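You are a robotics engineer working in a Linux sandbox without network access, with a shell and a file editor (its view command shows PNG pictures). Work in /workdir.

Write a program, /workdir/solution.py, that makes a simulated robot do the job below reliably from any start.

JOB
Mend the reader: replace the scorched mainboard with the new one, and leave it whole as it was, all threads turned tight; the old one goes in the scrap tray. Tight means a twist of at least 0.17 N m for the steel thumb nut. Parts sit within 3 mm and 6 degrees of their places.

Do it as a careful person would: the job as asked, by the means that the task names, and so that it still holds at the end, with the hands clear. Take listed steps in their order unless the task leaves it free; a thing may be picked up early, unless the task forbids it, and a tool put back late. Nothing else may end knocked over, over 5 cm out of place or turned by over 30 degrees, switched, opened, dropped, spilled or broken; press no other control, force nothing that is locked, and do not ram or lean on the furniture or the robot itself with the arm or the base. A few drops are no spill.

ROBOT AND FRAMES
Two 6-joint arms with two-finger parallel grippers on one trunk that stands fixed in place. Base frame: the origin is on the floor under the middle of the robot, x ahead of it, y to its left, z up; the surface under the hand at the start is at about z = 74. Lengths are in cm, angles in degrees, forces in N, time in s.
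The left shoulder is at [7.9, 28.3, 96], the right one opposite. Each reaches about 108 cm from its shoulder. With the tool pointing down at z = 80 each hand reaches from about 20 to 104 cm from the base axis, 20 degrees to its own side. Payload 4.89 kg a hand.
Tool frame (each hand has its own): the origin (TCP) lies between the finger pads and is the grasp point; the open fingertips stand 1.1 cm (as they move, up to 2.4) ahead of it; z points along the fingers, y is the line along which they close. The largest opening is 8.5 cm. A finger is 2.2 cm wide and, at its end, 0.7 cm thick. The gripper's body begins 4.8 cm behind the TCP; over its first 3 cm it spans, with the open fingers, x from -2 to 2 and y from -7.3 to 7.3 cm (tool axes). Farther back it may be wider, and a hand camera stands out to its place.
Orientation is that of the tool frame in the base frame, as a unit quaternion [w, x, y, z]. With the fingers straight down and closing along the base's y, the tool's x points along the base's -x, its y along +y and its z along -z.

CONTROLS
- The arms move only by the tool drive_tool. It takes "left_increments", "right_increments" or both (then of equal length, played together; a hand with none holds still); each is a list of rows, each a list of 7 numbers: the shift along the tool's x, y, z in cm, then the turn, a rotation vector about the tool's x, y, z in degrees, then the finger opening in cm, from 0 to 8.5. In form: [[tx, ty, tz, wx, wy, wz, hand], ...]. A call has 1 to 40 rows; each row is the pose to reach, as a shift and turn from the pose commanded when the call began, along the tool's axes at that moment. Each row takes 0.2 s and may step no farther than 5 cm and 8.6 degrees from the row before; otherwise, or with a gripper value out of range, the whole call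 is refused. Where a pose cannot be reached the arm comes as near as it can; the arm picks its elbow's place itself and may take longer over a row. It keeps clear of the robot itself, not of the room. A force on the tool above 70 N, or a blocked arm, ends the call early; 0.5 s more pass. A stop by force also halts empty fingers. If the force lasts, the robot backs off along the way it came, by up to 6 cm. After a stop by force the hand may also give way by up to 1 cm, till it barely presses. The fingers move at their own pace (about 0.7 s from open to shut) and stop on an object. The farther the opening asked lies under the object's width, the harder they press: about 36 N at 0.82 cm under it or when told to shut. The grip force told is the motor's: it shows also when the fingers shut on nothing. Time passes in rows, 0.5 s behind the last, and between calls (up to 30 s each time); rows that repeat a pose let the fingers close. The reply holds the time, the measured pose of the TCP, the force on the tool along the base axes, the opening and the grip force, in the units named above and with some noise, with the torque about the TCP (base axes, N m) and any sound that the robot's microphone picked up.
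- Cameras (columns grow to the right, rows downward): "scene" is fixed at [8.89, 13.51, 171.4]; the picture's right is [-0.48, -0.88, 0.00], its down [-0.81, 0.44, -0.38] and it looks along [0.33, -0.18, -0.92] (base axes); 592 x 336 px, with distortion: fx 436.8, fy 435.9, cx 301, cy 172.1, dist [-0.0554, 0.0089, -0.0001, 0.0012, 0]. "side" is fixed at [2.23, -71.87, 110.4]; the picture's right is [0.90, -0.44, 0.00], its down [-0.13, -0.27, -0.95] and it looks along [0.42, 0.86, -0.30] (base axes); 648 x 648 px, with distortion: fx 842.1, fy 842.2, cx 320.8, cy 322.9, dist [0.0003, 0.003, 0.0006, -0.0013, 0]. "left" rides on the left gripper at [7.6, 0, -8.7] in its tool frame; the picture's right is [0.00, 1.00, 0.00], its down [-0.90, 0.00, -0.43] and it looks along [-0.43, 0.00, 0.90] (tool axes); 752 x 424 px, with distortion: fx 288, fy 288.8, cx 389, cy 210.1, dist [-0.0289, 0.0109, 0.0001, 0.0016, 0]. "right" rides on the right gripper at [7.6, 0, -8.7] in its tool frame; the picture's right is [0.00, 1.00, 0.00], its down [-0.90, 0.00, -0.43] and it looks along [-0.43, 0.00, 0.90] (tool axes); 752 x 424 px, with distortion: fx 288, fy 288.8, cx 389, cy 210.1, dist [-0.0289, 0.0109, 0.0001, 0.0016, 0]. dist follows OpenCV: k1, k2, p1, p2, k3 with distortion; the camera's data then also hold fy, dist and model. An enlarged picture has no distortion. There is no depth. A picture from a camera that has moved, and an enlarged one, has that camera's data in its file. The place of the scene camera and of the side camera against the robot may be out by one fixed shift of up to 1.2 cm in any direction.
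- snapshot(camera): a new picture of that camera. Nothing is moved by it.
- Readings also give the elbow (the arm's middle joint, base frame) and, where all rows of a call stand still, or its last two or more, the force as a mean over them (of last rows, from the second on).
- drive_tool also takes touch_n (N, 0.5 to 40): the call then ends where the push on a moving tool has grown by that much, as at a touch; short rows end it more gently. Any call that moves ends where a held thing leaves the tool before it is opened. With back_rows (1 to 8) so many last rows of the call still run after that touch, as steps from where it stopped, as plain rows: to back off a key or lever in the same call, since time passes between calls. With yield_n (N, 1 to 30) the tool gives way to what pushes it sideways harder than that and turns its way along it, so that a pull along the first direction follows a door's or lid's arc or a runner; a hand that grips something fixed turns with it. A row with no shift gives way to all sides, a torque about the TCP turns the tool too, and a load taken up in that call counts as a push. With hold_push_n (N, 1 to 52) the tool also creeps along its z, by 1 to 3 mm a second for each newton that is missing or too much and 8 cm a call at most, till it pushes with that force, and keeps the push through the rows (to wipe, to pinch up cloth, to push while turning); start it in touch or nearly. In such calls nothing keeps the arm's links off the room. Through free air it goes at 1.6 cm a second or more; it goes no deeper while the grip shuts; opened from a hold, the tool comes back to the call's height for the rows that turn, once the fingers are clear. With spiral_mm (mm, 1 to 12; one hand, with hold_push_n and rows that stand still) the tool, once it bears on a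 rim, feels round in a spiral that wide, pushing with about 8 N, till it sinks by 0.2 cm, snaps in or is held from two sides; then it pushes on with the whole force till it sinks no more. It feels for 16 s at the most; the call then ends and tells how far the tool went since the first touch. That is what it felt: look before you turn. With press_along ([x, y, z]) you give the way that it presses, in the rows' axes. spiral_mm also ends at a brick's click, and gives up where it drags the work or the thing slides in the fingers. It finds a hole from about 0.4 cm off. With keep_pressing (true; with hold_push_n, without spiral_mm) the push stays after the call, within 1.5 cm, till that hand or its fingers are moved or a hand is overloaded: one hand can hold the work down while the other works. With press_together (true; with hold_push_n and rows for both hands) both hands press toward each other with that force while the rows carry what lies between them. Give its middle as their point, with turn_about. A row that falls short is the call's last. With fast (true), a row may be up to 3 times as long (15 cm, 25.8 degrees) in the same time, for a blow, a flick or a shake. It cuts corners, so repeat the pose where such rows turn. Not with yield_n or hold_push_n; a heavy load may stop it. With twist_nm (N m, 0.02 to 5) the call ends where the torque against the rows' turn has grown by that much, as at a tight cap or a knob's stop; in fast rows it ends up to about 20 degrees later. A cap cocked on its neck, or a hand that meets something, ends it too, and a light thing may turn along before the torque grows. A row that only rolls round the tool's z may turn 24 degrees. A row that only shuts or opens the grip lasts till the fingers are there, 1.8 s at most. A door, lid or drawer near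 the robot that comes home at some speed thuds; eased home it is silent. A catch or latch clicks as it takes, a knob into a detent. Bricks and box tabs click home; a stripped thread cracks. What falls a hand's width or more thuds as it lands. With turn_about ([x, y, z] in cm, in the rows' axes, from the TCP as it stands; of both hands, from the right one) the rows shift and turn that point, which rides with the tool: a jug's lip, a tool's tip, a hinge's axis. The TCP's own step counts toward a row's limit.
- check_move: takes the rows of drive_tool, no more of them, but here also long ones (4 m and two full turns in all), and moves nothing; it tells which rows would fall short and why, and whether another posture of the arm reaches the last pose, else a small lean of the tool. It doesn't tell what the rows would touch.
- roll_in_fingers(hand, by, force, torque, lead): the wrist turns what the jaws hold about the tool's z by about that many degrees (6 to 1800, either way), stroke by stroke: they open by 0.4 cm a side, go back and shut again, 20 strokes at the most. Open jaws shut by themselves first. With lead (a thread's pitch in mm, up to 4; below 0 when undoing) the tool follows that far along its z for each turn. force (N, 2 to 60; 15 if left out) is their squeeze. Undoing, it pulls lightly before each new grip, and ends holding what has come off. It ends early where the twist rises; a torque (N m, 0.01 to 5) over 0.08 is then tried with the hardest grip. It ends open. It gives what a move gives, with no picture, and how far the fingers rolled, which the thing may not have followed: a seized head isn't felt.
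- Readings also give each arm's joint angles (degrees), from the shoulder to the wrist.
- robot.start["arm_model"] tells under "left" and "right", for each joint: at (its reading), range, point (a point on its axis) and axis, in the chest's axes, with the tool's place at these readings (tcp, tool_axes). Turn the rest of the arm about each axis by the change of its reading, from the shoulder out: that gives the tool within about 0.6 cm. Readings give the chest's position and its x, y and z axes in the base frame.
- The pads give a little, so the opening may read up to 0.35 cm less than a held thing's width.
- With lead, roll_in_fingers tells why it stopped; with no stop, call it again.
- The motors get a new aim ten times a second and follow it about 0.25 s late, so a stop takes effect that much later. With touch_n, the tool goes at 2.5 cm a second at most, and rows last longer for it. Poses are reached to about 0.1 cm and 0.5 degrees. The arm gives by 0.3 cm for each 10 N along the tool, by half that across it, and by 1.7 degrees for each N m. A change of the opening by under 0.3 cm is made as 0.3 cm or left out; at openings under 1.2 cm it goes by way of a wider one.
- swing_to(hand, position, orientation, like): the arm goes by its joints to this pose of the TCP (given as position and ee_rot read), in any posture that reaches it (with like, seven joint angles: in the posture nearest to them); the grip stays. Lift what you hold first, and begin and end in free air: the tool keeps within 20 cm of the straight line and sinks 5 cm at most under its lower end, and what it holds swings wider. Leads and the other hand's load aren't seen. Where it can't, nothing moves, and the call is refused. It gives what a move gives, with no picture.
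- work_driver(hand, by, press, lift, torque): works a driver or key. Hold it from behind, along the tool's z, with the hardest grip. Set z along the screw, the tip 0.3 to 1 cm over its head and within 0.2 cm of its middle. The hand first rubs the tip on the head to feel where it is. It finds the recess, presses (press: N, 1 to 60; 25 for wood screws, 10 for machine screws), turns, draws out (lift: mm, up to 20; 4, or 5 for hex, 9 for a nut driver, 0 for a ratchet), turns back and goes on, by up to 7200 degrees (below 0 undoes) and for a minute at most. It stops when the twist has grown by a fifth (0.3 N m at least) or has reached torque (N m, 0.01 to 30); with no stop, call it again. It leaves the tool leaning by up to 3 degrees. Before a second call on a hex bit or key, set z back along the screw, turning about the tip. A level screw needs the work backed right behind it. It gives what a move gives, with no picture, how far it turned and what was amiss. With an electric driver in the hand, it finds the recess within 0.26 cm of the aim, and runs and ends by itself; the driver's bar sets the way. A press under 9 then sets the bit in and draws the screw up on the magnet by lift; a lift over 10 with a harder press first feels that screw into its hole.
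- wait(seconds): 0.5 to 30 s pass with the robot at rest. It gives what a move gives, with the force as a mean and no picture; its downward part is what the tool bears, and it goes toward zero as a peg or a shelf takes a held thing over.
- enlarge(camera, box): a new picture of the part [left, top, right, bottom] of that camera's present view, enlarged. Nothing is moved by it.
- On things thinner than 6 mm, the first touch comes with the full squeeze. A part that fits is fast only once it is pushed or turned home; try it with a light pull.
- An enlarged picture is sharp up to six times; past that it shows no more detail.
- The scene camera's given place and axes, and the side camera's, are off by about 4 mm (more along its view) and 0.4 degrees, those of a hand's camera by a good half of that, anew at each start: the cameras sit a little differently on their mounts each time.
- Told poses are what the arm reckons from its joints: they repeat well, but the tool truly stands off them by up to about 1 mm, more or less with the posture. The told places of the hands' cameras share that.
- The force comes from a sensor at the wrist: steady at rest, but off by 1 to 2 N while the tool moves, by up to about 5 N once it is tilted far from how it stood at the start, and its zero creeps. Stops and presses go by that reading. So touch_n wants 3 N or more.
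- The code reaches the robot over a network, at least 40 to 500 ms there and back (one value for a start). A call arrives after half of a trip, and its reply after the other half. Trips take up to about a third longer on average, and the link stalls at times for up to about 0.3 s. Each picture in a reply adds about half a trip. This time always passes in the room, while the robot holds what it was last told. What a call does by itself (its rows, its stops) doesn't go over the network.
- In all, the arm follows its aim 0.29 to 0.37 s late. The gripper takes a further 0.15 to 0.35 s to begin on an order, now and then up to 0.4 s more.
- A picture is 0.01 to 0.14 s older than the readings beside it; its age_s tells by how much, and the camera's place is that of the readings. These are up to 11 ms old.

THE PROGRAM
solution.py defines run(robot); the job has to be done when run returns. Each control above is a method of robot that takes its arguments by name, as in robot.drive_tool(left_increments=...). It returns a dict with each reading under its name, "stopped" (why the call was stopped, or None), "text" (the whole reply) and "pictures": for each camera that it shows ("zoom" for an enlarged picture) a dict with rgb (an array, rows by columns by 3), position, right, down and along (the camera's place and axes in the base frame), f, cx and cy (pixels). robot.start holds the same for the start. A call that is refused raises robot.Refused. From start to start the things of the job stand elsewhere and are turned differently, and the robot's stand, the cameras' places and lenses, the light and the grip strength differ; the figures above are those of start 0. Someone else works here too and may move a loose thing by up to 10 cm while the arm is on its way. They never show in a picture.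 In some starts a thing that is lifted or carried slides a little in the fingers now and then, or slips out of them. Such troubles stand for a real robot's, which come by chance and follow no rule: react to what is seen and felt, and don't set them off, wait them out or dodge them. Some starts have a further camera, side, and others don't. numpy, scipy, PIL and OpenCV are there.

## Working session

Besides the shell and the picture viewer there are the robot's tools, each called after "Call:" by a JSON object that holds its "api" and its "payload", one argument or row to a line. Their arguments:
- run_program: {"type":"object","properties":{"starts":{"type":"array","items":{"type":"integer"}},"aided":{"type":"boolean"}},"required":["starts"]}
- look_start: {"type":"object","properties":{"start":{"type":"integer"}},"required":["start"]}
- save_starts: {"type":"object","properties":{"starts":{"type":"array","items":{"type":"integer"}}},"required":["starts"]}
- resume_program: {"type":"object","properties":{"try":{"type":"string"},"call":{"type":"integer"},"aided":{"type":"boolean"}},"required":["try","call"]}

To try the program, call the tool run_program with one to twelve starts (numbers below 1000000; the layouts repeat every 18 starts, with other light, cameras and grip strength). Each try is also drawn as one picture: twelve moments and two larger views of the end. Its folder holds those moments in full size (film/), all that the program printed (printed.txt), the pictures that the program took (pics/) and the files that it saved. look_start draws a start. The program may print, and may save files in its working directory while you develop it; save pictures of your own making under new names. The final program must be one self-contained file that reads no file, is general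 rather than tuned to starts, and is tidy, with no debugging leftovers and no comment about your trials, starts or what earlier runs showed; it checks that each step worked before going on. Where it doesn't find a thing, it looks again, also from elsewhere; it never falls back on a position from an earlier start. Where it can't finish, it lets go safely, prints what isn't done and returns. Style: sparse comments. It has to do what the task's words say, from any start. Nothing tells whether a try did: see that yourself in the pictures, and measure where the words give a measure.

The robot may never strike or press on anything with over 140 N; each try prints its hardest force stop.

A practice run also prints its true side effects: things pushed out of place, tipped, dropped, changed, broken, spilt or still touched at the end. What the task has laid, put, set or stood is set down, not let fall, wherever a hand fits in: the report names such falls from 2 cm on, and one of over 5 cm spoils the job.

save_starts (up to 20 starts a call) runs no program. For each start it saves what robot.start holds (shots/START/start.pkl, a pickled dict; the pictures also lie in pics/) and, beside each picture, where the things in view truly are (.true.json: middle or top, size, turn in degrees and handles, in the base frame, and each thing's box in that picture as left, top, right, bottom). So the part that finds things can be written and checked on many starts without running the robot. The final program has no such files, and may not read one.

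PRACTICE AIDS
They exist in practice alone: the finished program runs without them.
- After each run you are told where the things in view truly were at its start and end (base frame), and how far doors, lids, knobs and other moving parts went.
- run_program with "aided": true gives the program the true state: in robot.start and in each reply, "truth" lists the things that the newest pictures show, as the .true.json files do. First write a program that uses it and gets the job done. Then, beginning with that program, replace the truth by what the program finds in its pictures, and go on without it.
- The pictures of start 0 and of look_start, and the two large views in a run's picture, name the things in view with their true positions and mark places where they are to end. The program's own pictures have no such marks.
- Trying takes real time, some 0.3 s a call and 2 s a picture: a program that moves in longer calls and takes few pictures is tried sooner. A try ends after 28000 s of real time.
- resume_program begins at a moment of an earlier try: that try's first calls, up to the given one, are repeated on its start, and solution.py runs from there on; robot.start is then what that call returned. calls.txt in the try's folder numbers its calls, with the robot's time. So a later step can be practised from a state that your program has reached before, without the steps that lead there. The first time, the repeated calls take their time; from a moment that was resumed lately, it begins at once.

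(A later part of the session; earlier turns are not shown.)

```bash
cd /workdir/dev && cat p3_arm.py
```

```text
# ---------------------------------------------------------------- the arms

DOWN = np.diag([-1.0, 1.0, -1.0])
CAMERA = frame((7.6, 0, -8.7), rot=turn([0, -25.5, 0]) @ turn(UP * 90))
WRIST_LINK, WRIST_OFFSET, WRIST_BULK, HAND_LENGTH = 10.0, 13.4, 9.0, 24.2
REACH = 81.2
WRIST_RANGE = 165.0
FENCE, WALL = -51.0, 58.0
RESTS = (40.0, 40.0, 102.0), (42.0, -27.0, 102.0)
GIVE = 0.038  # cm for each newton along the tool


def fingertip(gap):
    """How far the fingertips stand ahead of the TCP."""
    return float(np.interp(gap, [2.4, 4, 5.6, 7, 8.5], [2.42, 2.28, 2.01, 1.67, 1.15]))


def hand_boxes(gap):
    end, half = fingertip(gap), gap / 2
    boxes = [((-3.8, -4.5, -20), (3.8, 4.5, -5.9))]
    for x, inner, outer, back, front in ((1.25, half - 0.05, half + 1.6, end - 4, end + 0.08),
                                         (2.0, half + 0.1, half + 2.8, -6, end - 3.6),
                                         (2.0, half / 2 + 0.3, 7.5, -7, end - 5.2)):
        boxes += [((-x, inner, back), (x, outer, front)), ((-x, -outer, back), (x, -inner, front))]
    return boxes


def hand_points(width, opening):
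    """Points of the hand that could meet something as it comes down open and shuts to the width."""
    end, half = fingertip(opening), opening / 2
    fingers = [(gap / 2 + y, fingertip(gap)) for gap in (width, opening) for y in (0, 0.7)] + [(half + 1.4, end - 2)]
    points = [(x, y, z) for y, z in fingers for x in np.linspace(-1.1, 1.1, 4)]
    points += [(x, y, z) for y, z in ((half + 1, end - 3.6), (half + 2.8, end - 3.6), (7.3, end - 5.6)) for x in (-2, 0, 2)]
    points += [(x, y, z) for x, z in ((3.8, -5.9), (-3.8, -5.9), (-4.2, -13), (7.9, -6.8), (10.2, -7.7)) for y in (0, 3)]
    return np.vstack([points, np.multiply(points, [1, -1, 1])])


def pointing_down(yaw, lean=0.0):
    return turn(UP * yaw) @ DOWN @ turn([0, lean, 0])


def tool_yaw(pose):
    return float(np.degrees(np.arctan2(-pose[0, 1], pose[1, 1])))


class Arm:
    def __init__(self, robot, side, bench):
        self.robot, self.side, self.bench = robot, side, bench
        self.sign = 1 if side == 'left' else -1
        self.shoulder = np.array([6.0, 42.0 * self.sign, 96.0])
        self.rest_at, self.other_at = RESTS[::self.sign]
        picture = robot.start['pictures'][side]
        self.gain = white_balance(picture['rgb'])
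        self.lens = View(picture, self.gain)
        self.mount, self.calibrated = np.zeros(6), False
        self.load, self.hold = None, None
        self.read(robot.start)
        self.opening = self.free_opening = min(self.gap, 8.5)

    def read(self, reply):
        w, x, y, z = reply[self.side + '_ee_rot']
        self.pose = frame(reply[self.side + '_position'], rot=Rotation.from_quat([x, y, z, w]).as_matrix())
        self.gap = reply[self.side + '_finger_gap']
        self.squeeze = reply[self.side + '_grasp_force']
        self.push, self.twist = reply[self.side + '_force'][2], reply[self.side + '_torque'][2]

    def links(self, pose):
        """The bearing of the arm's plane, the wrist's middle and the forearm's end."""
        wrist = pose[:3, 3] - HAND_LENGTH * pose[:3, 2]
        x, y, _ = wrist - self.shoulder
        bearing = np.arctan2(y, x) + self.sign * np.arcsin(min(WRIST_OFFSET / np.hypot(x, y), 1))
        normal = np.array([-np.sin(bearing), np.cos(bearing), 0])
        link = np.cross(pose[:3, 2], normal)
        end = wrist - WRIST_LINK * link / np.linalg.norm(link) + self.sign * WRIST_OFFSET * normal
        return float(np.degrees(bearing)), wrist, end

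    def stretch(self, pose):
        return float(np.linalg.norm(self.links(pose)[2] - self.shoulder))

    def wrist_angle(self, pose):
        return wrap(tool_yaw(pose) - self.links(pose)[0])

    def with_wrist_at(self, pose, angle):
        return frame(pose[:3, 3], rot=turn(UP * (angle - self.wrist_angle(pose))) @ pose[:3, :3])

    def pulled_in(self, pose):
        inward = (self.shoulder - pose[:3, 3]) * [1, 1, 0]
        while self.stretch(pose) > REACH:
            pose = shifted(pose, 0.3 * inward / np.linalg.norm(inward))
        return pose

    def room(self, pose):
        """The least gap from the arm and its load to the leaflet, fence, wall or resting hand, or under its wrist."""
        _, wrist, end = self.links(pose)
        balls = np.array([(0, -4.5, 0.5, 1.3), (0, 4.5, 0.5, 1.3), (0, -5.1, -4.5, 2.2), (0, 5.1, -4.5, 2.2),
                          (0, 0, -7, 4.2), (0, 0, -13, 4.2), (0, 0, -19, 4.2), (7.9, 0, -10, 3.2)])
        points = [apply(pose, balls[:, :3]), [wrist, (wrist + end) / 2, end, end + 0.15 * (self.shoulder - end)]]
        if self.load:
            points.append(apply(pose @ self.hold, self.load.shape.corners))
        points = np.vstack(points)
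        radii = np.concatenate([balls[:, 3], [5.5, 5.5, 6.2, 4.5], np.zeros(len(points) - len(balls) - 4)])
        hand = np.linalg.norm(np.minimum(points - self.other_at, [np.inf, np.inf, 0]), axis=1) - 9
        gaps = np.min([leaflet_distance(self.bench.leaflet, points), points[:, 1] - FENCE, WALL - points[:, 1], hand], 0)
        return float(min((gaps - radii).min(), min(wrist[2], end[2]) - WRIST_BULK - TABLE - STUD_TOP))

    def lifted(self, pose):
        """The pose, raised till fingers and load pass over all that lies on the table."""
        points = [(x, y, 2.42) for x in (-1.1, 1.1) for y in (-3, 3)]
        if self.load:
            points += list(apply(self.hold, self.load.shape.corners))
        return raised(pose, max(0.0, self.bench.clear_height() - apply(pose, points)[:, 2].min()))

    def grips(self, least, most):
        return self.squeeze > 5 and least - 0.45 < self.gap < most + 0.45

    def let_go(self):
        part, self.load = self.load, None
        part.pose, part.holder = self.pose @ self.hold, None

    def drive(self, rows, **options):
        """Play the rows; tell whether a touch or twist that was asked for ended them."""
        try:
            reply = self.robot.drive_tool(**{self.side + '_increments': rows}, **options)
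        except self.robot.Refused as refusal:
            raise Trouble(f'a move was refused: {refusal}')
        self.read(reply)
        if self.load and self.squeeze < 5:
            part = self.load
            self.let_go()
            part.pose, part.astray = levelled(part.pose, self.bench.ground(part.pose[:3, 3], part)), True
            raise Trouble(f'the {part.name} slipped from the fingers')
        if reply['stopped'] and not options:
            raise Trouble(f'the {self.side} arm was stopped')
        if 'hold_push_n' in options and self.push > 2:
            self.follow([raised(self.pose, GIVE * self.push)])
        return bool(reply['stopped'])

    def follow(self, poses, **options):
        while poses:
            rows = []
            for pose in poses[:40]:
                step = inverse(self.pose) @ pose
                turned = rotvec(step[:3, :3])
                if np.linalg.norm(turned) > 165:
                    break
                rows.append([*step[:3, 3].tolist(), *turned.tolist(), self.opening])
            if self.drive(rows, **options):
                return True
            poses = poses[len(rows):]
            if poses and np.linalg.norm(poses[0][:3, 3] - self.pose[:3, 3]) > 4.9:
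                raise Trouble(f'the {self.side} arm fell short')
        return False

    def course(self, start, goal, step=None):
        """Poses along a straight line, rolling the way the wrist allows; eased unless a step is given."""
        roll = self.wrist_angle(goal) - self.wrist_angle(start) + self.links(goal)[0] - self.links(start)[0]
        lean = rotvec(turn(-UP * roll) @ goal[:3, :3] @ start[:3, :3].T)
        shift = goal[:3, 3] - start[:3, 3]
        rows = max(np.linalg.norm(shift) / (step or 2.7), (abs(roll) + np.linalg.norm(lean)) / 5.2)
        times = np.linspace(0, 1, int(np.ceil(rows)) + 2)[1:]
        if step is None:
            times = times * times * (3 - 2 * times)
        return [frame(start[:3, 3] + t * shift, rot=turn(UP * roll * t) @ turn(lean * t) @ start[:3, :3]) for t in times]

    def route(self, goal):
        """A path that rises clear and ends at the goal or over it, round the front of the leaflet if need be."""
        start, goal = self.lifted(self.pose), self.pulled_in(self.lifted(goal))
        wanted = min(3.0, self.room(start), self.room(goal)) - 0.2
        best, best_room = None, min(0.0, self.room(self.pose)) - 0.5
        for before in (None, 5, 9, 13, 17):
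            stops = [self.pose, self.pulled_in(start), goal]
            if before:
                leaflet = self.bench.leaflet
                backs = [max(0, before + (inverse(leaflet) @ pose)[1, 3]) for pose in stops[1:]]
                stops[2:2] = [self.pulled_in(shifted(pose, -back * leaflet[:3, 1])) for pose, back in zip(stops[1:], backs)]
            path = [pose for a, b in zip(stops, stops[1:]) if not np.allclose(a, b) for pose in self.course(a, b)] + [goal]
            room = min(self.room(pose) for pose in path)
            if room > best_room:
                best, best_room = path, room
            if room >= wanted:
                break
        return best

    def travel(self, goal):
        path = self.route(goal)
        if path is None:
            raise Trouble(f'the {self.side} arm has no free way')
        self.follow(path)
        if np.linalg.norm(path[-1][:3, 3] - self.pose[:3, 3]) > 1.0:
            raise Trouble(f'the {self.side} arm fell short')

    def align(self, goal):
        for _ in range(2):
            error = inverse(self.pose) @ goal
            if np.linalg.norm(error[:3, 3]) < 0.05 and np.linalg.norm(rotvec(error[:3, :3])) < 0.3:
                break
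            self.follow(self.course(self.pose, goal, 0.6))

    def feel(self, goal, step, force):
        """Go slowly toward the goal; tell whether something was met."""
        return self.follow(self.course(self.pose, goal, step), touch_n=force)

    def press_options(self, force):
        return {'hold_push_n': force, 'press_along': (-UP @ self.pose[:3, :3]).tolist()}

    def set_fingers(self, opening):
        self.opening = opening
        self.drive([[0, 0, 0, 0, 0, 0, opening]])

    def roll(self, angle, step, advance=0.0, **options):
        """Turn about the tool's axis, clockwise from above, going ahead by the advance."""
        count = min(40, max(1, int(np.ceil(abs(angle) / step))))
        rows = [[0, 0, advance * k / count, 0, 0, angle * k / count, self.opening] for k in range(1, count + 1)]
        return self.drive(rows, **options)

    def rest(self):
        pose = frame(self.rest_at, rot=DOWN)
        if not self.load and np.linalg.norm(self.pose[:3, 3] - self.rest_at) > 2:
            self.travel(pose)

    def viewpoint(self, shape, pose, rot):
        """A tool pose from which a part is seen whole, clear of the fingers and the load."""
        middle = apply(pose, UP * shape.face)
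        tool = frame(middle + UP * (0 if self.load else 8), rot=rot)
        tool = self.lifted(tool)
        camera = tool @ CAMERA
        ray = camera[:3, :3] @ [0, -0.64, 1]
        near = camera[:3, 3] + ray * (middle[2] - camera[2, 3]) / ray[2]
        ahead = np.cross(rot[:, 1], -UP)
        extent = max(5.4, ((apply(pose, shape.corners) - middle) @ ahead).max())
        return shifted(tool, middle + extent * ahead - near)

    def go_and_see(self, shape, pose, rot):
        """Go where the part is seen well; a load stays over the table if it can."""
        options = []
        for back, yaw in product((0, 3, 7), (0, 25, -25, 60, -60, 90, -90, 135, -135, 180)):
            ideal = self.viewpoint(shape, pose, turn(UP * yaw) @ rot)
            tool = self.pulled_in(shifted(ideal, -back * self.bench.leaflet[:3, 1]))
            if self.room(tool) > 1.5 and abs(self.wrist_angle(tool)) < WRIST_RANGE:
                off_table = self.load is not None and self.bench.inland(tool[:3, 3]) < 5
                options.append((abs(yaw) / 180 + apart(tool, ideal) / 3 + 3 * off_table, tool))
        for _, tool in sorted(options, key=lambda option: option[0]):
            if self.route(tool):
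                self.travel(tool)
                return True
        return False

    def look(self, points=None, at_load=False):
        """A picture of the hand's camera, enlarged about the points if there are any."""
        if points is None:
            picture = self.robot.snapshot(camera=self.side)['pictures'][self.side]
            self.gain = white_balance(picture['rgb'], self.gain)
        else:
            size = self.lens.size
            pixels = np.clip(self.lens.project(points, self.pose @ CAMERA), 0, size)
            low, high = pixels.min(0) - 22, pixels.max(0) + 22
            half = size * np.clip(((high - low) / size).max(), 0.22, 0.98) / 2
            middle = np.clip((low + high) / 2, half, size - half)
            box = [int(v) for v in (*(middle - half), *(middle + half))]
            picture = self.robot.enlarge(camera=self.side, box=box)['pictures']['zoom']
        view = View(picture, self.gain, self.mount)
        view.tool = view.told @ inverse(CAMERA)
        view.screens = [(view.tool, hand_boxes(self.gap)), *self.bench.screens()]
        if self.load and not at_load:
            view.screens.append((view.tool @ self.hold, self.load.shape.boxes))
        return view
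```

```bash
cd /workdir/dev && sed -n 1,380p p4_job.py
```

```text
# ---------------------------------------------------------------- the job

NUT_SEAT, THREAD_TOP, PITCH = 4.0, 4.6, 0.1
TRAY_FLOOR = 0.4
STROKE = 160.0
TIGHT = 0.25
ATTEMPTS = 10
SLACK = 0.55  # how much higher than planned the fingers may take a part

# pose: the one that the part is taken to have; a makeshift grasp only serves to lay the part down anew
Grasp = namedtuple('Grasp', 'tool pose width cost makeshift')


class Grip:
    """How a flat part is taken by its edges.

    tip and lowest: heights of the fingertips' middle and lower corner over the part's underside;
    across: the tool's yaw to the part's; spare and bite: the opening beyond and under its width;
    play: how far the part may be found out of place in the fingers; edge: the height of its edges.
    """

    def __init__(self, width, tip, lowest, across=0, shifts=(0.0,), makeshifts=(), edge=None, spare=1.2, bite=0.85,
                 yaws=(0, 180), leans=(0, 8, -8, 16, -16, 24, -24), play=(2, 0.15, 1, 0.7, 12, 1.5)):
        self.width, self.spare, self.bite, self.edge, self.play = width, spare, bite, edge, play
        self.open, self.shut, self.makeshifts = width + spare, width - bite, makeshifts
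        self.holds = []
        for yaw, lean, shift in product(yaws, leans, shifts + makeshifts):
            rot = pointing_down(across + yaw, lean)
            point = np.array([shift, 0, max(tip, lowest + 1.1 * abs(rot[2, 0]))])
            cost = abs(lean) / 8 + max(0, -lean) / 16 + 0.3 * abs(shift - shifts[0])
            self.holds.append((frame(point - fingertip(width) * rot[:, 2], rot=rot), cost, shift))

    def grasps(self, part):
        """All grasps; for a part that lies aslant also those with the jaws nearer to level."""
        slant = np.degrees(np.arcsin(part.pose[2, 1]))
        for share in (0, 0.4, 0.7, 0.85, 1) if self.edge and part.astray and abs(slant) > 5 else (0,):
            pose, width = part.pose, self.width
            if share:
                width = width * np.cos(np.radians(share * slant)) + self.edge * abs(np.sin(np.radians(share * slant)))
                low_edge = frame((0, -np.sign(slant) * self.width / 2, self.edge), rot=turn([-share * slant, 0, 0]))
                pose = pose @ low_edge @ frame((0, np.sign(slant) * width / 2, -self.edge))
            for tool, cost, shift in self.holds:
                makeshift = share > 0 or shift in self.makeshifts
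                if part.astray or not makeshift:
                    yield Grasp(pose @ tool, pose, width, cost + 2 * makeshift + share, makeshift)


class NutGrip(Grip):
    def grasps(self, nut):
        """For a nut that has fallen over, grasps from which a lean of the hand turns it toward upright,
        and upright ones that only serve to move it where there is room for that."""
        if tilt(nut.pose) < 20:
            yield from (grasp for grasp in super().grasps(nut) if nut.mount is None or tilt(grasp.tool) > 179)
            return
        middle, axis = apply(nut.pose, UP), nut.pose[:3, 2]
        swing = min(tilt(nut.pose), 78) - 22
        bearings = range(0, 360, 15) if tilt(nut.pose) > 160 else [np.degrees(np.arctan2(axis[1], axis[0]))]
        for bearing, (yaw, first, last) in product(bearings, ((180, -22, swing), (0, swing, -22), (0, 0, 0), (180, 0, 0))):
            rot = pointing_down(bearing + yaw, first)
            tool = frame(middle - (fingertip(self.width) - 0.3) * rot[:, 2], rot=rot)
            pose = frame(middle, rot=rot @ pointing_down(0, last).T) @ frame(-1.1 * UP)
            yield Grasp(tool, pose, self.width, first / 50 + 4 * (first == last), True)


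COVER_GRIP = Grip(4.8, 2.3, 2.2, across=90, spare=1.5, play=(0.15, 2, 1, 12, 0.7, 1.5))
BAR_GRIP = Grip(2.6, 0.15, 0.1, shifts=(0.0, 2.2, -2.2, 4.2, -4.2), edge=0.8)
BOARD_GRIP = Grip(5.6, -0.3, -0.8, shifts=(0.6,), makeshifts=(-0.3, 1.8, 3.0), edge=0.4, bite=0.6)
NUT_GRIP = NutGrip(2.38, 0.5, 0.15, spare=1.1, yaws=range(0, 360, 15), leans=(0, 12, 24), play=(2, 2, 1, 1e-3, 1e-3, 1e-3))
NUT_TCP = 0.5 + fingertip(2.38)


class Thing:
    """seat: where it goes in the housing; mount: where it sits there now, if it does;
    spot: the place kept for it on the table; astray: it fell, or was not where it had been left."""

    def __init__(self, name, shape, grip=None, side='left', seat=None, mount=None):
        self.name, self.shape, self.grip, self.side = name, shape, grip, side
        self.seat, self.mount = seat, mount
        self.pose, self.spot, self.holder = None, None, None
        self.astray, self.misses = False, []

    @property
    def middle(self):
        return apply(self.pose, UP * self.shape.size[2] / 2)


class Job:
    def __init__(self, robot):
        self.robot = robot
        self.housing = Thing('housing', HOUSING)
        self.tray = Thing('scrap tray', TRAY)
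        self.rest = Thing('spare rest', REST)
        self.cover = Thing('cover', COVER, COVER_GRIP, seat=frame(UP * 2.0), mount=frame(UP * 2.0))
        self.bar = Thing('clamp bar', BAR, BAR_GRIP, seat=frame(UP * 2.7), mount=frame(UP * 2.7))
        self.old = Thing('scorched board', BOARD, BOARD_GRIP, 'right', mount=frame(UP * 1.6))
        self.new = Thing('new board', BOARD, BOARD_GRIP, 'right', seat=frame(UP * 1.6))
        self.nuts = [Thing(f'{name} thumb nut', NUT, NUT_GRIP, seat=frame((x, 0, THREAD_TOP)), mount=frame((x, 0, NUT_SEAT)))
                     for name, x in zip(('first', 'second'), STUDS)]
        self.bench = Bench([self.housing, self.tray, self.rest, self.cover, self.bar, self.old, self.new, *self.nuts])
        self.arms = [Arm(robot, side, self.bench) for side in ('left', 'right')]

    # ------------------------------------------------------------ finding things

    def overview(self):
        picture = self.robot.snapshot(camera='scene')['pictures']['scene']
        return View(picture, white_balance(picture['rgb']), screens=self.bench.screens())

    def survey(self):
        self.bench.leaflet = None
        scenes = [self.overview()]
        self.bench.lay_out(scenes)
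        for arm in self.arms:
            arm.rest()
        self.bench.leaflet = None
        scenes.append(self.overview())
        self.bench.lay_out(scenes + [arm.look() for arm in self.arms])
        for view in scenes:
            view.screens = self.bench.screens()
        for thing, height in ((self.cover, 2.0), (self.tray, 0.0), (self.new, REST.face)):
            places = [place for view in scenes for place in search(view, thing.shape, (68, 0), (44, 42), TABLE + height, 1)]
            thing.pose = max(places, key=lambda place: place[1])[0]
        self.rest.pose = levelled(self.new.pose, TABLE)
        self.place_reader(self.cover.pose)

    def place_reader(self, pose):
        self.housing.pose = levelled(pose, TABLE)
        for thing in self.bench.things:
            if thing.mount is not None:
                thing.pose = self.housing.pose @ thing.mount

    def floor_under(self, nut, point):
        if min(apart(frame(point), self.housing.pose @ other.seat) for other in self.nuts) < 0.7:
            return TABLE + (nut.seat if nut.mount is None else nut.mount)[2, 3]
        return self.bench.ground(point, nut)

    def stray_nut(self, arm, nut, foot):
        """Look at the nut from two sides, and find it on whatever turns out to lie under it."""
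        foot = np.array([*foot[:2], max(foot[2], self.floor_under(nut, foot))])
        views = []
        while len(views) < 2:
            if views:
                arm.go_and_see(NUT, frame(foot), pointing_down(tool_yaw(arm.pose) - 100 * np.sign(arm.wrist_angle(arm.pose))))
            views.append(arm.look(foot + NUT.corners * [2, 2, 1]))
            views[-1].screens += self.bench.screens(nut)
            for _ in range(3):
                pose = fallen_nut(views, foot)
                if pose is None:
                    return None
                middle, supposed = apply(pose, UP), foot[2]
                floor = self.floor_under(nut, middle)
                foot = views[-1].along_ray(middle, middle[2] + floor - supposed) * [1, 1, 0] + UP * floor
                if abs(floor - supposed) < 0.05:
                    break
        return level_pose(views[-1], NUT, pose) if tilt(pose) < 1 else pose

    def measure(self, arm, thing, guess, anyhow=False):
        """The thing's pose from an enlarged picture, or None if it is not about where it was guessed."""
        if thing.shape is NUT and anyhow:
            return self.stray_nut(arm, thing, guess[:3, 3])
        margin = 1.3 if anyhow else 1.1
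        view = arm.look(apply(guess, thing.shape.corners * [margin, margin, 1]))
        if thing.shape is BAR and anyhow:
            return fallen_bar(view, guess)
        pose = level_pose(view, thing.shape, guess) if thing.shape is NUT or thing.grip is None else None
        if pose is None and thing.shape is not NUT:
            pose = lying_pose(view, thing.shape, guess, anyhow)
        if pose is None or thing.shape is BOARD and is_scorched(view, pose) != (thing is self.old):
            return None
        return levelled(pose, TABLE) if thing.grip is None else pose

    def wider_views(self, arm):
        home = arm.pose
        yield arm.look(), 14
        for way in ((0, 0), (-10, 0), (0, 12), (0, -12), (10, 0)):
            pose = arm.pulled_in(shifted(home, (*way, 0 if arm.load else 12)))
            if arm.room(pose) > 2:
                arm.travel(pose)
                yield arm.look(), 26
            if way == (0, 0):
                yield self.overview(), 30
        arm.rest()
        yield self.overview(), 44

    def guesses(self, arm, thing):
        last = thing.pose
        yield last
        thing.astray = thing.grip is not None
        heights = [TABLE] if thing.grip is None else TABLE + np.array([0.0, 2.0, 4.0, 5.6])
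        tried = []
        for view, radius in self.wider_views(arm):
            if thing.shape is NUT:
                view.screens += self.bench.screens(thing)
            places = [place for z in heights for place in search(view, thing.shape, last[:3, 3], radius, z)]
            places = [(pose, score - apart(pose, last) / 200) for pose, score in places
                      if score > 0.33 and self.bench.could_bear(thing, pose)]
            for pose, _ in sorted(places, key=lambda place: -place[1])[:3]:
                turns = np.round(wrap(heading(last) - heading(pose)) / thing.shape.period)
                pose = pose @ frame(yaw=turns * thing.shape.period)
                if sum(apart(pose, earlier) < 2 for earlier in tried) < 2:
                    tried.append(pose)
                    yield pose

    def find(self, arm, thing, rot):
        """Look at the thing where it was last seen, and failing that farther and farther around."""
        if thing.shape is NUT and tilt(thing.pose) > 1:
            thing.pose = frame(apply(thing.pose, UP) - UP)
        last = thing.pose
        for guess in self.guesses(arm, thing):
            turned = turn(UP * (heading(guess) - heading(last))) @ rot
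            if not arm.go_and_see(thing.shape, guess, turned):
                continue
            pose = self.measure(arm, thing, guess, thing.astray)
            if pose is not None:
                thing.pose, thing.astray = pose, thing.astray and thing.mount is None
                return
        raise Trouble(f'the {thing.name} was not found')

    def calibrate(self, arm, thing):
        views = []
        for wrist, aside, higher in ((90, 0, 0), (0, 4, 0), (0, -4, 7), (-90, 0, 0)):
            rot = arm.with_wrist_at(frame(thing.pose[:3, 3], rot=DOWN), wrist)[:3, :3]
            if arm.go_and_see(thing.shape, shifted(thing.pose, rot[:, 1] * aside + UP * higher), rot):
                views.append(arm.look(apply(thing.pose, thing.shape.corners * [1.1, 1.1, 1])))
        height = 0.0 if thing.seat is None else thing.seat[2, 3]
        mount, pose, share = fit_mount(views, thing.shape, levelled(thing.pose, TABLE + height))
        if len(views) < 3 or share < 0.55:
            raise Trouble(f'the {arm.side} camera could not be checked against the {thing.name}')
        arm.mount, arm.calibrated, thing.pose = mount, True, pose

    def find_reader(self, arm, rot):
        outside = self.housing if self.cover.mount is None else self.cover
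        self.find(arm, outside, rot)
        if not arm.calibrated:
            self.calibrate(arm, outside)
        pose = outside.pose
        if outside is self.cover and abs(pose[2, 3] - TABLE - self.cover.seat[2, 3]) > 1.5:
            self.cover.mount, self.cover.astray = None, True
            return
        self.place_reader(pose)
        outside.pose = pose

    def orient_boards(self, arm):
        """The yellow key in the housing tells which way round the boards go."""
        view = arm.look(apply(self.housing.pose, HOUSING.corners))
        key = plane_grid((-2.8, 1.7), (0.6, 0.3), 0.15, 2.6)
        yaw = max((0, 180), key=lambda a: view.classes_at(apply(self.housing.pose @ frame(yaw=a), key))['yellow'].mean())
        self.new.seat = self.old.mount = frame(UP * self.new.seat[2, 3], yaw)
        self.place_reader(self.housing.pose)

    def locate(self, arm, part, rot):
        if not arm.calibrated or part.mount is not None:
            self.find_reader(arm, rot)
        if part.mount is not None:
            if part is self.cover:
                return
            if part is self.old:
                self.orient_boards(arm)
            pose = self.measure(arm, part, part.pose)
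            if pose is not None:
                part.pose = pose
                return
        self.find(arm, part, rot)
        if part.mount is not None and apart(part.pose, self.housing.pose @ part.mount) > 1.0:
            part.mount, part.astray = None, True
        if part is self.new and not part.astray and abs(part.pose[2, 3] - TABLE - REST.face) < 0.2:
            self.rest.pose = levelled(part.pose, TABLE)

    def gauge(self, arm):
        """Measure how the load lies in the fingers, against another background if need be."""
        part, way = arm.load, -np.sign(arm.wrist_angle(arm.pose))
        for turned in (0, 40, 40):
            if turned:
                arm.travel(arm.with_wrist_at(arm.pose, arm.wrist_angle(arm.pose) + way * turned))
            view = arm.look(apply(arm.pose @ arm.hold, part.shape.corners * [1.15, 1.15, 1]), at_load=True)
            for reach in (0.3, 0.9, 1.5):
                pose, share = refine([view], part.shape, view.tool @ arm.hold, part.grip.play, reach)
                if share > 0.6:
                    arm.hold = inverse(view.tool) @ pose
                    return
        raise Trouble(f'the {part.name} could not be made out in the fingers')

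    # ------------------------------------------------------------ choosing grips and places

    def sinking(self, part, tool, width, margin):
        """How far the hand would stand in the table or in other things."""
        points = apply(tool, hand_points(width, width + part.grip.spare))
        return max(0.0, (self.bench.ground(points, part, margin) - points[:, 2]).max() + 0.08)

    def over_floor(self, part, tool, width):
        return raised(tool, min(self.sinking(part, tool, width, 0.1), SLACK))

    def crowding(self, part, tool, width):
        hard, near = (self.sinking(part, tool, width, margin) for margin in (0.1, 0.5))
        return 2 * min(hard, SLACK) + 20 * np.sqrt(max(0.0, hard - SLACK)) + min(near - hard, 1.5)

    def strain(self, arm, pose, tool):
        """What speaks against holding a part in this pose and lifting it from there."""
        high = raised(tool, max(0.0, TABLE + 6.8 - pose[2, 3]))
        wrist_range = WRIST_RANGE - 10 - 60 * (1 + tool[2, 2])
        return (10 * max(0, arm.stretch(high) - REACH + 0.1) + 2 * max(0, 3 - min(arm.room(tool), arm.room(high)))
                + max(0, abs(arm.wrist_angle(tool)) - wrist_range))

    def best_goal(self, arm, part, hold, goals, start):
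        """The least awkward of the goals for this hold, and its cost."""
        if part.shape is NUT:
            goals = [goal @ frame(yaw=yaw) for goal in goals for yaw in range(0, 360, 30)]
        tools = [goal @ inverse(hold) for goal in goals]
        costs = [self.strain(arm, goal, tool) + abs(arm.wrist_angle(tool) - arm.wrist_angle(start)) / 200
                 + max(0.0, self.crowding(part, tool, part.grip.width) - 2 * SLACK) for goal, tool in zip(goals, tools)]
        return goals[int(np.argmin(costs))], min(costs)

    def choose(self, part, goals, arms):
        """The arm and the grasp that suit the part's place and one of its goals best."""
        options = []
        for grasp in part.grip.grasps(part):
            tip = grasp.tool @ frame(UP * 2)
            misses = sum(np.linalg.norm(miss[:3, 3] - tip[:3, 3]) < 0.8 and abs(miss[:3, 1] @ tip[:3, 1]) > 0.997
                         for miss in part.misses)
            cost = grasp.cost + 6 * misses + self.crowding(part, grasp.tool, grasp.width)
            options += [(cost + 2.5 * (arm.side != part.side) + self.strain(arm, grasp.pose, grasp.tool)
                         + abs(arm.wrist_angle(grasp.tool) - arm.wrist_angle(arm.pose)) / 300, arm, grasp) for arm in arms]
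        best = np.inf, None, None
        for cost, arm, grasp in sorted(options, key=lambda option: option[0]):
            if cost < best[0] and goals and not grasp.makeshift:
                cost += self.best_goal(arm, part, inverse(grasp.tool) @ grasp.pose, goals, grasp.tool)[1]
            if cost < best[0]:
                best = cost, arm, grasp
        return best[1:]

    def free_spot(self, part, yaw, clearance):
        arm = part.holder or self.choose(part, [], self.arms)[0]
        hold = arm.hold if part.holder and part.shape is not NUT else inverse(part.grip.holds[0][0])
        cells, room = self.bench.cells, self.bench.elbow_room(part, yaw)
        way = cells - self.housing.pose[:3, 3]
        merit = np.minimum(room, 9) - 0.1 * np.linalg.norm(way, axis=-1) - 2.5 * (way[..., 1] * arm.sign < 0)
        merit -= 0.6 * np.maximum(cells[..., 1] - WALL + 27, 0)
        merit -= 0.4 * np.maximum(np.linalg.norm(cells - arm.shoulder, axis=-1) - REACH - 3, 0)
        behind = apply(inverse(self.bench.leaflet), cells)[..., 1] > 4
        merit[(room < min(2, clearance / 2)) | behind | (cells[..., 0] < 30) | (cells[..., 1] < -28)] = -np.inf
        for index in np.argsort(-merit, axis=None)[:np.isfinite(merit).sum()]:
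            spot = frame(cells.reshape(-1, 3)[index], yaw)
            tools = [raised(pose, 2) @ inverse(hold) for pose in both_ways(spot)]
            fits = [min(30, 9 * clearance) < arm.stretch(tool) < REACH - 4 and arm.room(tool) > clearance for tool in tools]
            if all(fits) or clearance < 5 and any(fits):
                return spot
        return None

    def reserve_spot(self, part):
        """Find the part a place on the table; if room is short, one that was kept for another, or a tight one."""
        for clearance in (12 if part.astray else 5, 5, 2.5):
            for turned in (0, 90, 45, -45):
                part.spot = self.free_spot(part, heading(part.pose) + turned, clearance)
                if part.spot is not None:
                    return
            for other in self.bench.things:
                other.spot = None
        if part.shape is not BOARD:
            raise Trouble(f'there is no free place for the {part.name}')
        part.spot = raised(self.rest.pose, REST.face) if part is self.new else self.place_in_tray()

    def place_in_tray(self):
        return levelled(self.tray.pose, TABLE + TRAY_FLOOR) @ frame(yaw=90)

    def parking_pose(self, arm):
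        part = arm.load
        part.pose = arm.pose @ arm.hold
        if part.spot is None or self.best_goal(arm, part, arm.hold, both_ways(part.spot), arm.pose)[1] > 3:
            self.reserve_spot(part)
        return self.best_goal(arm, part, arm.hold, both_ways(part.spot), arm.pose)[0]

    # ------------------------------------------------------------ taking and laying down

    def look_at(self, part, goals):
        arm, grasp = self.choose(part, goals(), self.arms)
        for other in self.arms:
            if other is not arm:
                other.rest()
        arm.opening = arm.free_opening = part.grip.open
```

```bash
cd /workdir/dev && sed -n 380,720p p4_job.py
```

```text
        arm.opening = arm.free_opening = part.grip.open
        self.locate(arm, part, pointing_down(tool_yaw(grasp.tool)))
        return arm

    def reach_round(self, arm, part, goals):
        """Bring the open fingers down round the part, with a last look just above it."""
        grasp = self.choose(part, goals(), [arm])[1]
        if arm.stretch(grasp.tool) > REACH + 0.3 or arm.room(grasp.tool) < -1:
            raise Trouble(f'the {part.name} is out of reach')
        arm.opening = arm.free_opening = grasp.width + part.grip.spare
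        jaws = grasp.tool[:3, 1]
        height = part.shape.size[2] + 3.2 - (grasp.tool[2, 3] - grasp.pose[2, 3]) + 5 * abs(jaws[2])
        above = (max(height, 1.8) + 2 * grasp.makeshift) * (UP - jaws[2] * jaws)
        hover = shifted(grasp.tool, above)
        arm.travel(hover)
        blocked = arm.pose[2, 3] > hover[2, 3] + 0.3 and arm.feel(hover, 0.45, 5)
        if not blocked and not grasp.makeshift:
            pose = self.measure(arm, part, part.pose)
            if pose is None or apart(pose, part.pose) > 1.0:
                raise Trouble(f'the {part.name} is no longer where it was')
            grasp = grasp._replace(tool=pose @ inverse(part.pose) @ grasp.tool, pose=pose)
            part.pose = pose
        if not blocked:
            tool = self.over_floor(part, grasp.tool, grasp.width)
            arm.align(shifted(tool, above))
            blocked = arm.feel(tool, 0.25, 5) and arm.pose[2, 3] > grasp.tool[2, 3] + SLACK
        if blocked:
            part.misses.append(grasp.tool @ frame(UP * 2))
            raise Trouble(f'the fingers met something on the way to the {part.name}')
        return grasp

    def drag(self, arm, part, top, way):
        """Set the shut fingertips on top of a part and draw it along."""
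        rots = [pointing_down(yaw, lean) for lean in (0, 20) for yaw in range(0, 360, 15)]
        tool = min((frame(top - fingertip(0) * rot[:, 2], rot=rot) for rot in rots),
                   key=lambda tool: self.crowding(part, tool, 0) + self.strain(arm, part.pose, tool))
        arm.opening = arm.free_opening = 0.0
        arm.travel(tool)
        arm.feel(raised(tool, -1.0), 0.3, 4)
        arm.follow(arm.course(arm.pose, shifted(arm.pose, 2.5 * way), 0.2), **arm.press_options(5))
        part.pose, part.misses = shifted(part.pose, 2 * way), []

    def make_graspable(self, arm, part, goals):
        """Tip over a bar that stands on edge, and slide a part that the fingers cannot get round into the open."""
        way = self.bench.way_out(part)
        if part.shape is BAR and tilt(part.pose) > 89:
            side = part.pose[:3, 2]
            inland = (self.housing.pose[:3, 3] - part.middle) if way is None else way
            self.drag(arm, part, part.middle + UP * BAR.size[1], side * np.copysign(1, side @ inland))
            part.pose = levelled(part.pose, TABLE)
            raise Trouble(f'the {part.name} had to be tipped over')
        grasp = self.choose(part, goals(), [arm])[1]
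        hemmed_in = self.sinking(part, grasp.tool, grasp.width, 0.1) > SLACK + 0.2 or arm.room(grasp.tool) < -1
        if way is not None and (hemmed_in or len(part.misses) > 2):
            self.drag(arm, part, part.middle + UP * part.shape.size[2] / 2 + 0.3 * way, way)
            raise Trouble(f'the {part.name} had to be drawn into the open')

    def pick(self, arm, part, goals):
        if part.astray:
            self.make_graspable(arm, part, goals)
        grasp = self.reach_round(arm, part, goals)
        if part.shape is NUT and part.mount is not None:
            self.unscrew(arm, part)
            grasp = grasp._replace(pose=part.pose)
        else:
            arm.set_fingers(grasp.width - part.grip.bite)
            if not arm.grips(grasp.width, part.grip.width):
                part.misses.append(grasp.tool @ frame(UP * 2))
                raise Trouble(f'the fingers did not get hold of the {part.name}')
        mount, part.mount, part.holder, part.astray = part.mount, None, arm, grasp.makeshift
        arm.load, arm.hold = part, inverse(arm.pose) @ grasp.pose
        if arm.feel(arm.lifted(arm.pose), 0.4, 7):
            arm.let_go()
            part.mount = part.seat if part.shape is NUT else mount
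            part.misses.append(grasp.tool @ frame(UP * 2))
            raise Trouble(f'the {part.name} did not come away')

    def release(self, arm):
        opening = arm.load.grip.open
        arm.let_go()
        arm.set_fingers(opening)
        arm.travel(arm.pose)

    def set_down(self, arm, goal):
        part = arm.load
        tool = self.over_floor(part, goal @ inverse(arm.hold), part.grip.width)
        doubt = 2.5 if part.astray else 0.8
        arm.travel(tool)
        if arm.room(tool) < 0 or arm.feel(raised(tool, doubt), 0.35, 5) or not arm.feel(raised(tool, -doubt), 0.12, 4):
            self.bench.free &= part.shape.distance(goal, self.bench.cells) > 0
            part.spot = None
            raise Trouble(f'the {part.name} did not meet a level place')
        self.release(arm)
        part.pose = goal

    def park(self, part):
        def put(arm):
            goal = self.parking_pose(arm)
            arm.go_and_see(part.shape, goal, (goal @ inverse(arm.hold))[:3, :3])
            self.gauge(arm)
            self.bench.note_free_table(arm.look())
            if (~self.bench.free[part.shape.distance(goal, self.bench.cells) < 1.0]).sum() > 2:
                part.spot = None
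                raise Trouble(f'the place for the {part.name} is not free')
            self.set_down(arm, goal)
            return True

        def done():
            room = min(other.shape.distance(other.pose, apply(part.pose, part.shape.corners)).min()
                       for other in self.bench.others(part))
            return part.mount is None and part.pose[2, 3] < TABLE + 0.3 and tilt(part.pose) < 2 and room > 3

        self.transfer(part, list, put, done)
        part.spot = None

    def scrap(self, part):
        def goals():
            return both_ways(self.place_in_tray())

        def put(arm):
            goal, _ = self.best_goal(arm, part, arm.hold, goals(), arm.pose)
            self.find(arm, self.tray, (goal @ inverse(arm.hold))[:3, :3])
            self.gauge(arm)
            self.set_down(arm, self.best_goal(arm, part, arm.hold, goals(), arm.pose)[0])

        def done():
            inside = abs(apply(inverse(self.tray.pose) @ part.pose, BOARD.corners)) < (7.6, 5.4, 1.5)
            return inside.all() and (not part.astray or len(part.misses) > 2)

        self.transfer(part, goals, put, done)

    def fit(self, part):
        def goals():
            return [self.housing.pose @ part.seat]

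        def tool_at_seat(arm):
            return self.best_goal(arm, part, arm.hold, goals(), arm.pose)[0] @ inverse(arm.hold)

        def put(arm):
            self.find_reader(arm, tool_at_seat(arm)[:3, :3])
            self.gauge(arm)
            self.insert(arm, tool_at_seat(arm))

        def done():
            off = inverse(goals()[0]) @ part.pose
            if part.shape is NUT:
                return part.mount is not None and apart(off, np.eye(4)) < 0.3
            return (apart(off, np.eye(4)) < 0.25 and abs(off[2, 3]) < 0.2
                    and tilt(off) < 1.6 and abs(heading(off)) < 4)

        self.transfer(part, goals, put, done)
        part.mount = part.seat

    def insert(self, arm, tool):
        part = arm.load
        if arm.stretch(arm.lifted(tool)) > REACH + 0.3:
            raise Trouble(f'the reader is out of reach with the {part.name}')
        arm.travel(tool)
        arm.align(arm.lifted(tool))
        if not arm.feel(raised(tool, -0.7), 0.15, 5):
            raise Trouble(f'the {part.name} did not meet its seat')
        for radius in (0.08, 0.16, 0.26):
            if arm.pose[2, 3] > tool[2, 3] + 0.26:
                self.wiggle(arm, radius)
        if arm.pose[2, 3] > tool[2, 3] + 0.3:
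            raise Trouble(f'the {part.name} did not go down into its place')
        self.release(arm)
        part.mount, part.pose = part.seat, self.housing.pose @ part.seat

    def wiggle(self, arm, radius):
        level = levelled(frame(arm.pose[:3, 3]), arm.pose[2, 3])
        angles = np.linspace(0, 4 * np.pi, 25)[1:]
        size = np.minimum(np.sin(angles / 4) * 2, 1)
        poses = [shifted(level, radius * s * np.array([np.cos(a), np.sin(a), 0]))
                 @ frame(yaw=5 * radius * s * np.sin(1.5 * a)) @ frame(rot=arm.pose[:3, :3]) for a, s in zip(angles, size)]
        arm.follow(poses, **arm.press_options(8))

    def withdraw(self):
        for arm in self.arms:
            if not arm.load and arm.opening < arm.free_opening:
                arm.set_fingers(arm.free_opening)
            arm.travel(arm.pose)

    def lay_aside(self, arm):
        part = arm.load
        part.astray, part.spot = True, None
        self.set_down(arm, self.parking_pose(arm))
        part.spot = None

    def persist(self, step):
        """Repeat a step till it tells that it is done."""
        troubles = 0
        for _ in range(3 * ATTEMPTS):
            try:
                if troubles:
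                    self.withdraw()
                if step(troubles):
                    return
            except Trouble as trouble:
                troubles += 1
                if troubles == ATTEMPTS:
                    raise Failure(trouble)
                print(f'Trying again: {trouble}.')
        raise Failure('the part did not stay where it was put')

    def transfer(self, part, goals, put, done):
        def step(troubles):
            if part.holder and (part.astray or troubles % 3 == 2):
                self.lay_aside(part.holder)
            if not part.holder:
                arm = self.look_at(part, goals)
                if done():
                    return True
                self.pick(arm, part, goals)
            return not part.astray and put(part.holder)

        self.persist(step)
        part.astray, part.misses = False, []

    # ------------------------------------------------------------ the thumb nuts

    def regrip(self, arm, nut, wrist):
        """Open, roll to this wrist angle and shut again on the nut."""
        angle = arm.wrist_angle(arm.pose) - wrist
        sink = arm.pose[2, 3] - (TABLE + nut.mount[2, 3] + NUT_TCP)
        count = int(abs(angle) / 23.5) + 1
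        shares = [0] + [k / count for k in range(1, count + 1)] + [1, 1]
        rows = [[0, 0, sink * share, 0, 0, angle * share, NUT_GRIP.open] for share in shares]
        rows[-1][6] = arm.opening = NUT_GRIP.shut
        arm.drive(rows)
        if not arm.grips(NUT_GRIP.width, NUT_GRIP.width):
            raise Trouble(f'the fingers did not get hold of the {nut.name}')

    @staticmethod
    def note_turn(nut, angle):
        """Keep count of where the nut stands on its thread."""
        height = np.clip(nut.mount[2, 3] - PITCH * angle / 360, NUT_SEAT, THREAD_TOP)
        nut.mount = frame((*nut.seat[:2, 3], height))

    def unscrew(self, arm, nut):
        self.regrip(arm, nut, -STROKE)
        arm.roll(-35, 2.5, **arm.press_options(10))
        for _ in range(11):
            self.regrip(arm, nut, -STROKE)
            arm.roll(-2 * STROKE, 23.5, -PITCH * 2 * STROKE / 360)
            self.note_turn(nut, -2 * STROKE)
            if nut.mount[2, 3] > THREAD_TOP - 0.1 and not arm.feel(raised(arm.pose, 0.5), 0.1, 3):
                nut.pose = frame(arm.pose[:3, 3] - UP * NUT_TCP)
                return
        raise Trouble(f'the {nut.name} did not come off')

    def turn_tight(self, arm, nut):
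        """Turn in small steps and read the twist at rest, bearing down so that the housing stays put."""
        arm.set_fingers(NUT_GRIP.open)
        slack = arm.twist
        self.regrip(arm, nut, arm.wrist_angle(arm.pose) % 90)
        twists = [0.0]
        while len(twists) < 25 and arm.pose[2, 3] > TABLE + nut.mount[2, 3] + NUT_TCP - 0.35:
            arm.roll(2, 2, GIVE * (np.clip(60 * twists[-1], 3, 10) - arm.push))
            twists.append(arm.twist - slack)
            if min(twists[-2:]) > TIGHT:
                return True
        return np.sort(twists)[-3:].min() > TIGHT - 0.04

    def screw_down(self, arm, nut):
        """Tell whether the nut became tight within the turns that its thread has."""
        for _ in range(11):
            self.regrip(arm, nut, STROKE)
            step = 23.5 if nut.mount[2, 3] > NUT_SEAT + 0.2 else 9.0
            met = arm.roll(2 * STROKE, step, twist_nm=0.1, **arm.press_options(4))
            self.note_turn(nut, STROKE - arm.wrist_angle(arm.pose))
            if met and self.turn_tight(arm, nut):
                return nut.mount[2, 3] < NUT_SEAT + 0.2
        return False

    def fasten(self, nut):
        def goals():
            return [nut.pose]

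        def step(troubles):
            if nut.mount is None:
                self.fit(nut)
            arm = self.look_at(nut, goals)
            if nut.mount is None:
                return False
            self.reach_round(arm, nut, goals)
            tight = self.screw_down(arm, nut)
            self.withdraw()
            if not tight:
                self.park(nut)
                raise Trouble(f'the {nut.name} did not run down its thread to the cover')
            return True

        self.persist(step)

    # ------------------------------------------------------------ the whole

    def prepare(self):
        def step(troubles):
            self.survey()
            for part in (self.cover, self.bar, *self.nuts):
                self.reserve_spot(part)
            return True

        self.persist(step)

    def steps(self):
        taken_off = (*self.nuts, self.cover, self.bar)
        return ([('find the parts', self.prepare)]
                + [(f'take off the {part.name}', partial(self.park, part)) for part in taken_off]
                + [('put the scorched board in the scrap tray', partial(self.scrap, self.old))]
                + [(f'fit the {part.name}', partial(self.fit, part)) for part in (self.new, self.bar, self.cover)]
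                + [(f'screw the {nut.name} tight', partial(self.fasten, nut)) for nut in self.nuts])

    def stand_clear(self):
        for arm in self.arms:
            for _ in range(3):
                try:
                    self.withdraw()
                    if arm.load:
                        self.lay_aside(arm)
                    arm.rest()
                    break
                except Trouble as trouble:
                    print(f'While clearing the {arm.side} hand: {trouble}.')


def run(robot):
    job = Job(robot)
    steps = job.steps()
    try:
        while steps:
            steps[0][1]()
            steps.pop(0)
        print('The reader is mended: new board in, both nuts tight, the old board in the scrap tray.')
    except Failure as failure:
        print(f'Stopped, as {failure}. Not done: ' + '; '.join(name for name, _ in steps) + '.')
    job.stand_clear()
```

```bash
cd /workdir && ls runs/028_start1026/ | grep -i tray | head -30; cat dev/kl.py; grep -n -i "tray" runs/028_start1026/log.txt | cut -c1-200 | head -30
```

```text
k0189_tray.pkl
k0211_tray.pkl
k0218_tray.pkl
k0225_tray.pkl
k0247_tray.pkl
k0254_tray.pkl
k0261_tray.pkl
k0283_tray.pkl
k0290_tray.pkl
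v0189_tray.jpg
v0211_tray.jpg
v0218_tray.jpg
v0225_tray.jpg
v0247_tray.jpg
v0254_tray.jpg
v0261_tray.jpg
v0283_tray.jpg
v0290_tray.jpg
import pickle,sys,glob
exec(''.join(open('/workdir/dev/%s.py'%n).read() for n in ('p0_head','p1_vision','p2_parts','p3_arm','p4_job')))
def kload(f):
    d,g=pickle.load(open(f,'rb'))
    v=View.__new__(View); v.__dict__.update(d); v.rgb=cv2.imdecode(d['rgb'],1).astype(np.float32)
    return v,g
def ps(p): return 'None' if p is None else '(%.2f %.2f %.2f y%.1f t%.1f)' % (*p[:3, 3], heading(p), tilt(p))
def draw(view,shape,pose,r=20):
    im=np.clip(view.rgb,0,255).astype('u1').copy(); m=trace(view,shape,pose,0.08)
    for p,e,w,s in zip(view.project(apply(pose,m[:,:3])),misfit(view,m,pose),m[:,8],m[:,7]):
        cv2.circle(im,(int(p[0]*16),int(p[1]*16)),r,(0,255,0) if abs(e)<max(0.045,1/s) and w>0.4 else (255,0,0),-1,cv2.LINE_AA,4)
    return im
11:[   6    7.5]    -> leaflet (64.30 12.80 74.00 y-73.0 t0.0) ('cover', '(40.65 14.70 76.00 y66.0 t0.0)') ('scrap tray', '(37.05 -20.40 74.00 y90.0 t0.0)') ('new board', '(41.10 -6.00 75.40 y-96.0 t0
413:[ 149  398.6] ===== 5 put the scorched board in the scrap tray
452:[ 170  448.3] find right scrap tray 
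530:[ 187  492.8] find right scrap tray 
532:[ 188  496.8] measure right scrap tray  
536:[ 189  496.8]    -> scrap tray (37.36 -20.37 74.00 y90.0 t0.0) from (37.05 -20.40 74.00 y90.0 t0.0) 
583:[ 209  547.0] find right scrap tray 
585:[ 210  550.7] measure right scrap tray  
591:[ 211  550.7]    -> scrap tray (37.30 -20.38 74.00 y89.7 t0.0) from (37.36 -20.37 74.00 y90.0 t0.0) 
603:[ 216  560.6] find right scrap tray 
605:[ 217  562.4] measure right scrap tray  
609:[ 218  562.4]    -> scrap tray (37.31 -20.34 74.00 y89.4 t0.0) from (37.30 -20.38 74.00 y89.7 t0.0) 
621:[ 223  572.4] find right scrap tray 
623:[ 224  574.1] measure right scrap tray  
627:[ 225  574.1]    -> scrap tray (37.35 -20.32 74.00 y89.6 t0.0) from (37.31 -20.34 74.00 y89.4 t0.0) 
674:[ 245  624.0] find right scrap tray 
676:[ 246  627.4] measure right scrap tray  
680:[ 247  627.4]    -> scrap tray (37.33 -20.34 74.00 y90.3 t0.0) from (37.35 -20.32 74.00 y89.6 t0.0) 
692:[ 252  637.5] find right scrap tray 
694:[ 253  639.3] measure right scrap tray  
698:[ 254  639.3]    -> scrap tray (37.28 -20.38 74.00 y89.9 t0.0) from (37.33 -20.34 74.00 y90.3 t0.0) 
710:[ 259  649.5] find right scrap tray 
712:[ 260  651.3] measure right scrap tray  
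716:[ 261  651.3]    -> scrap tray (37.32 -20.39 74.00 y89.7 t0.0) from (37.28 -20.38 74.00 y89.9 t0.0) 
763:[ 281  702.2] find right scrap tray 
765:[ 282  706.0] measure right scrap tray  
769:[ 283  706.0]    -> scrap tray (37.31 -20.38 74.00 y90.0 t0.0) from (37.32 -20.39 74.00 y89.7 t0.0) 
781:[ 288  716.2] find right scrap tray 
783:[ 289  718.4] measure right scrap tray  
787:[ 290  718.4]    -> scrap tray (37.40 -20.35 74.00 y90.2 t0.0) from (37.31 -20.38 74.00 y90.0 t0.0) 
```

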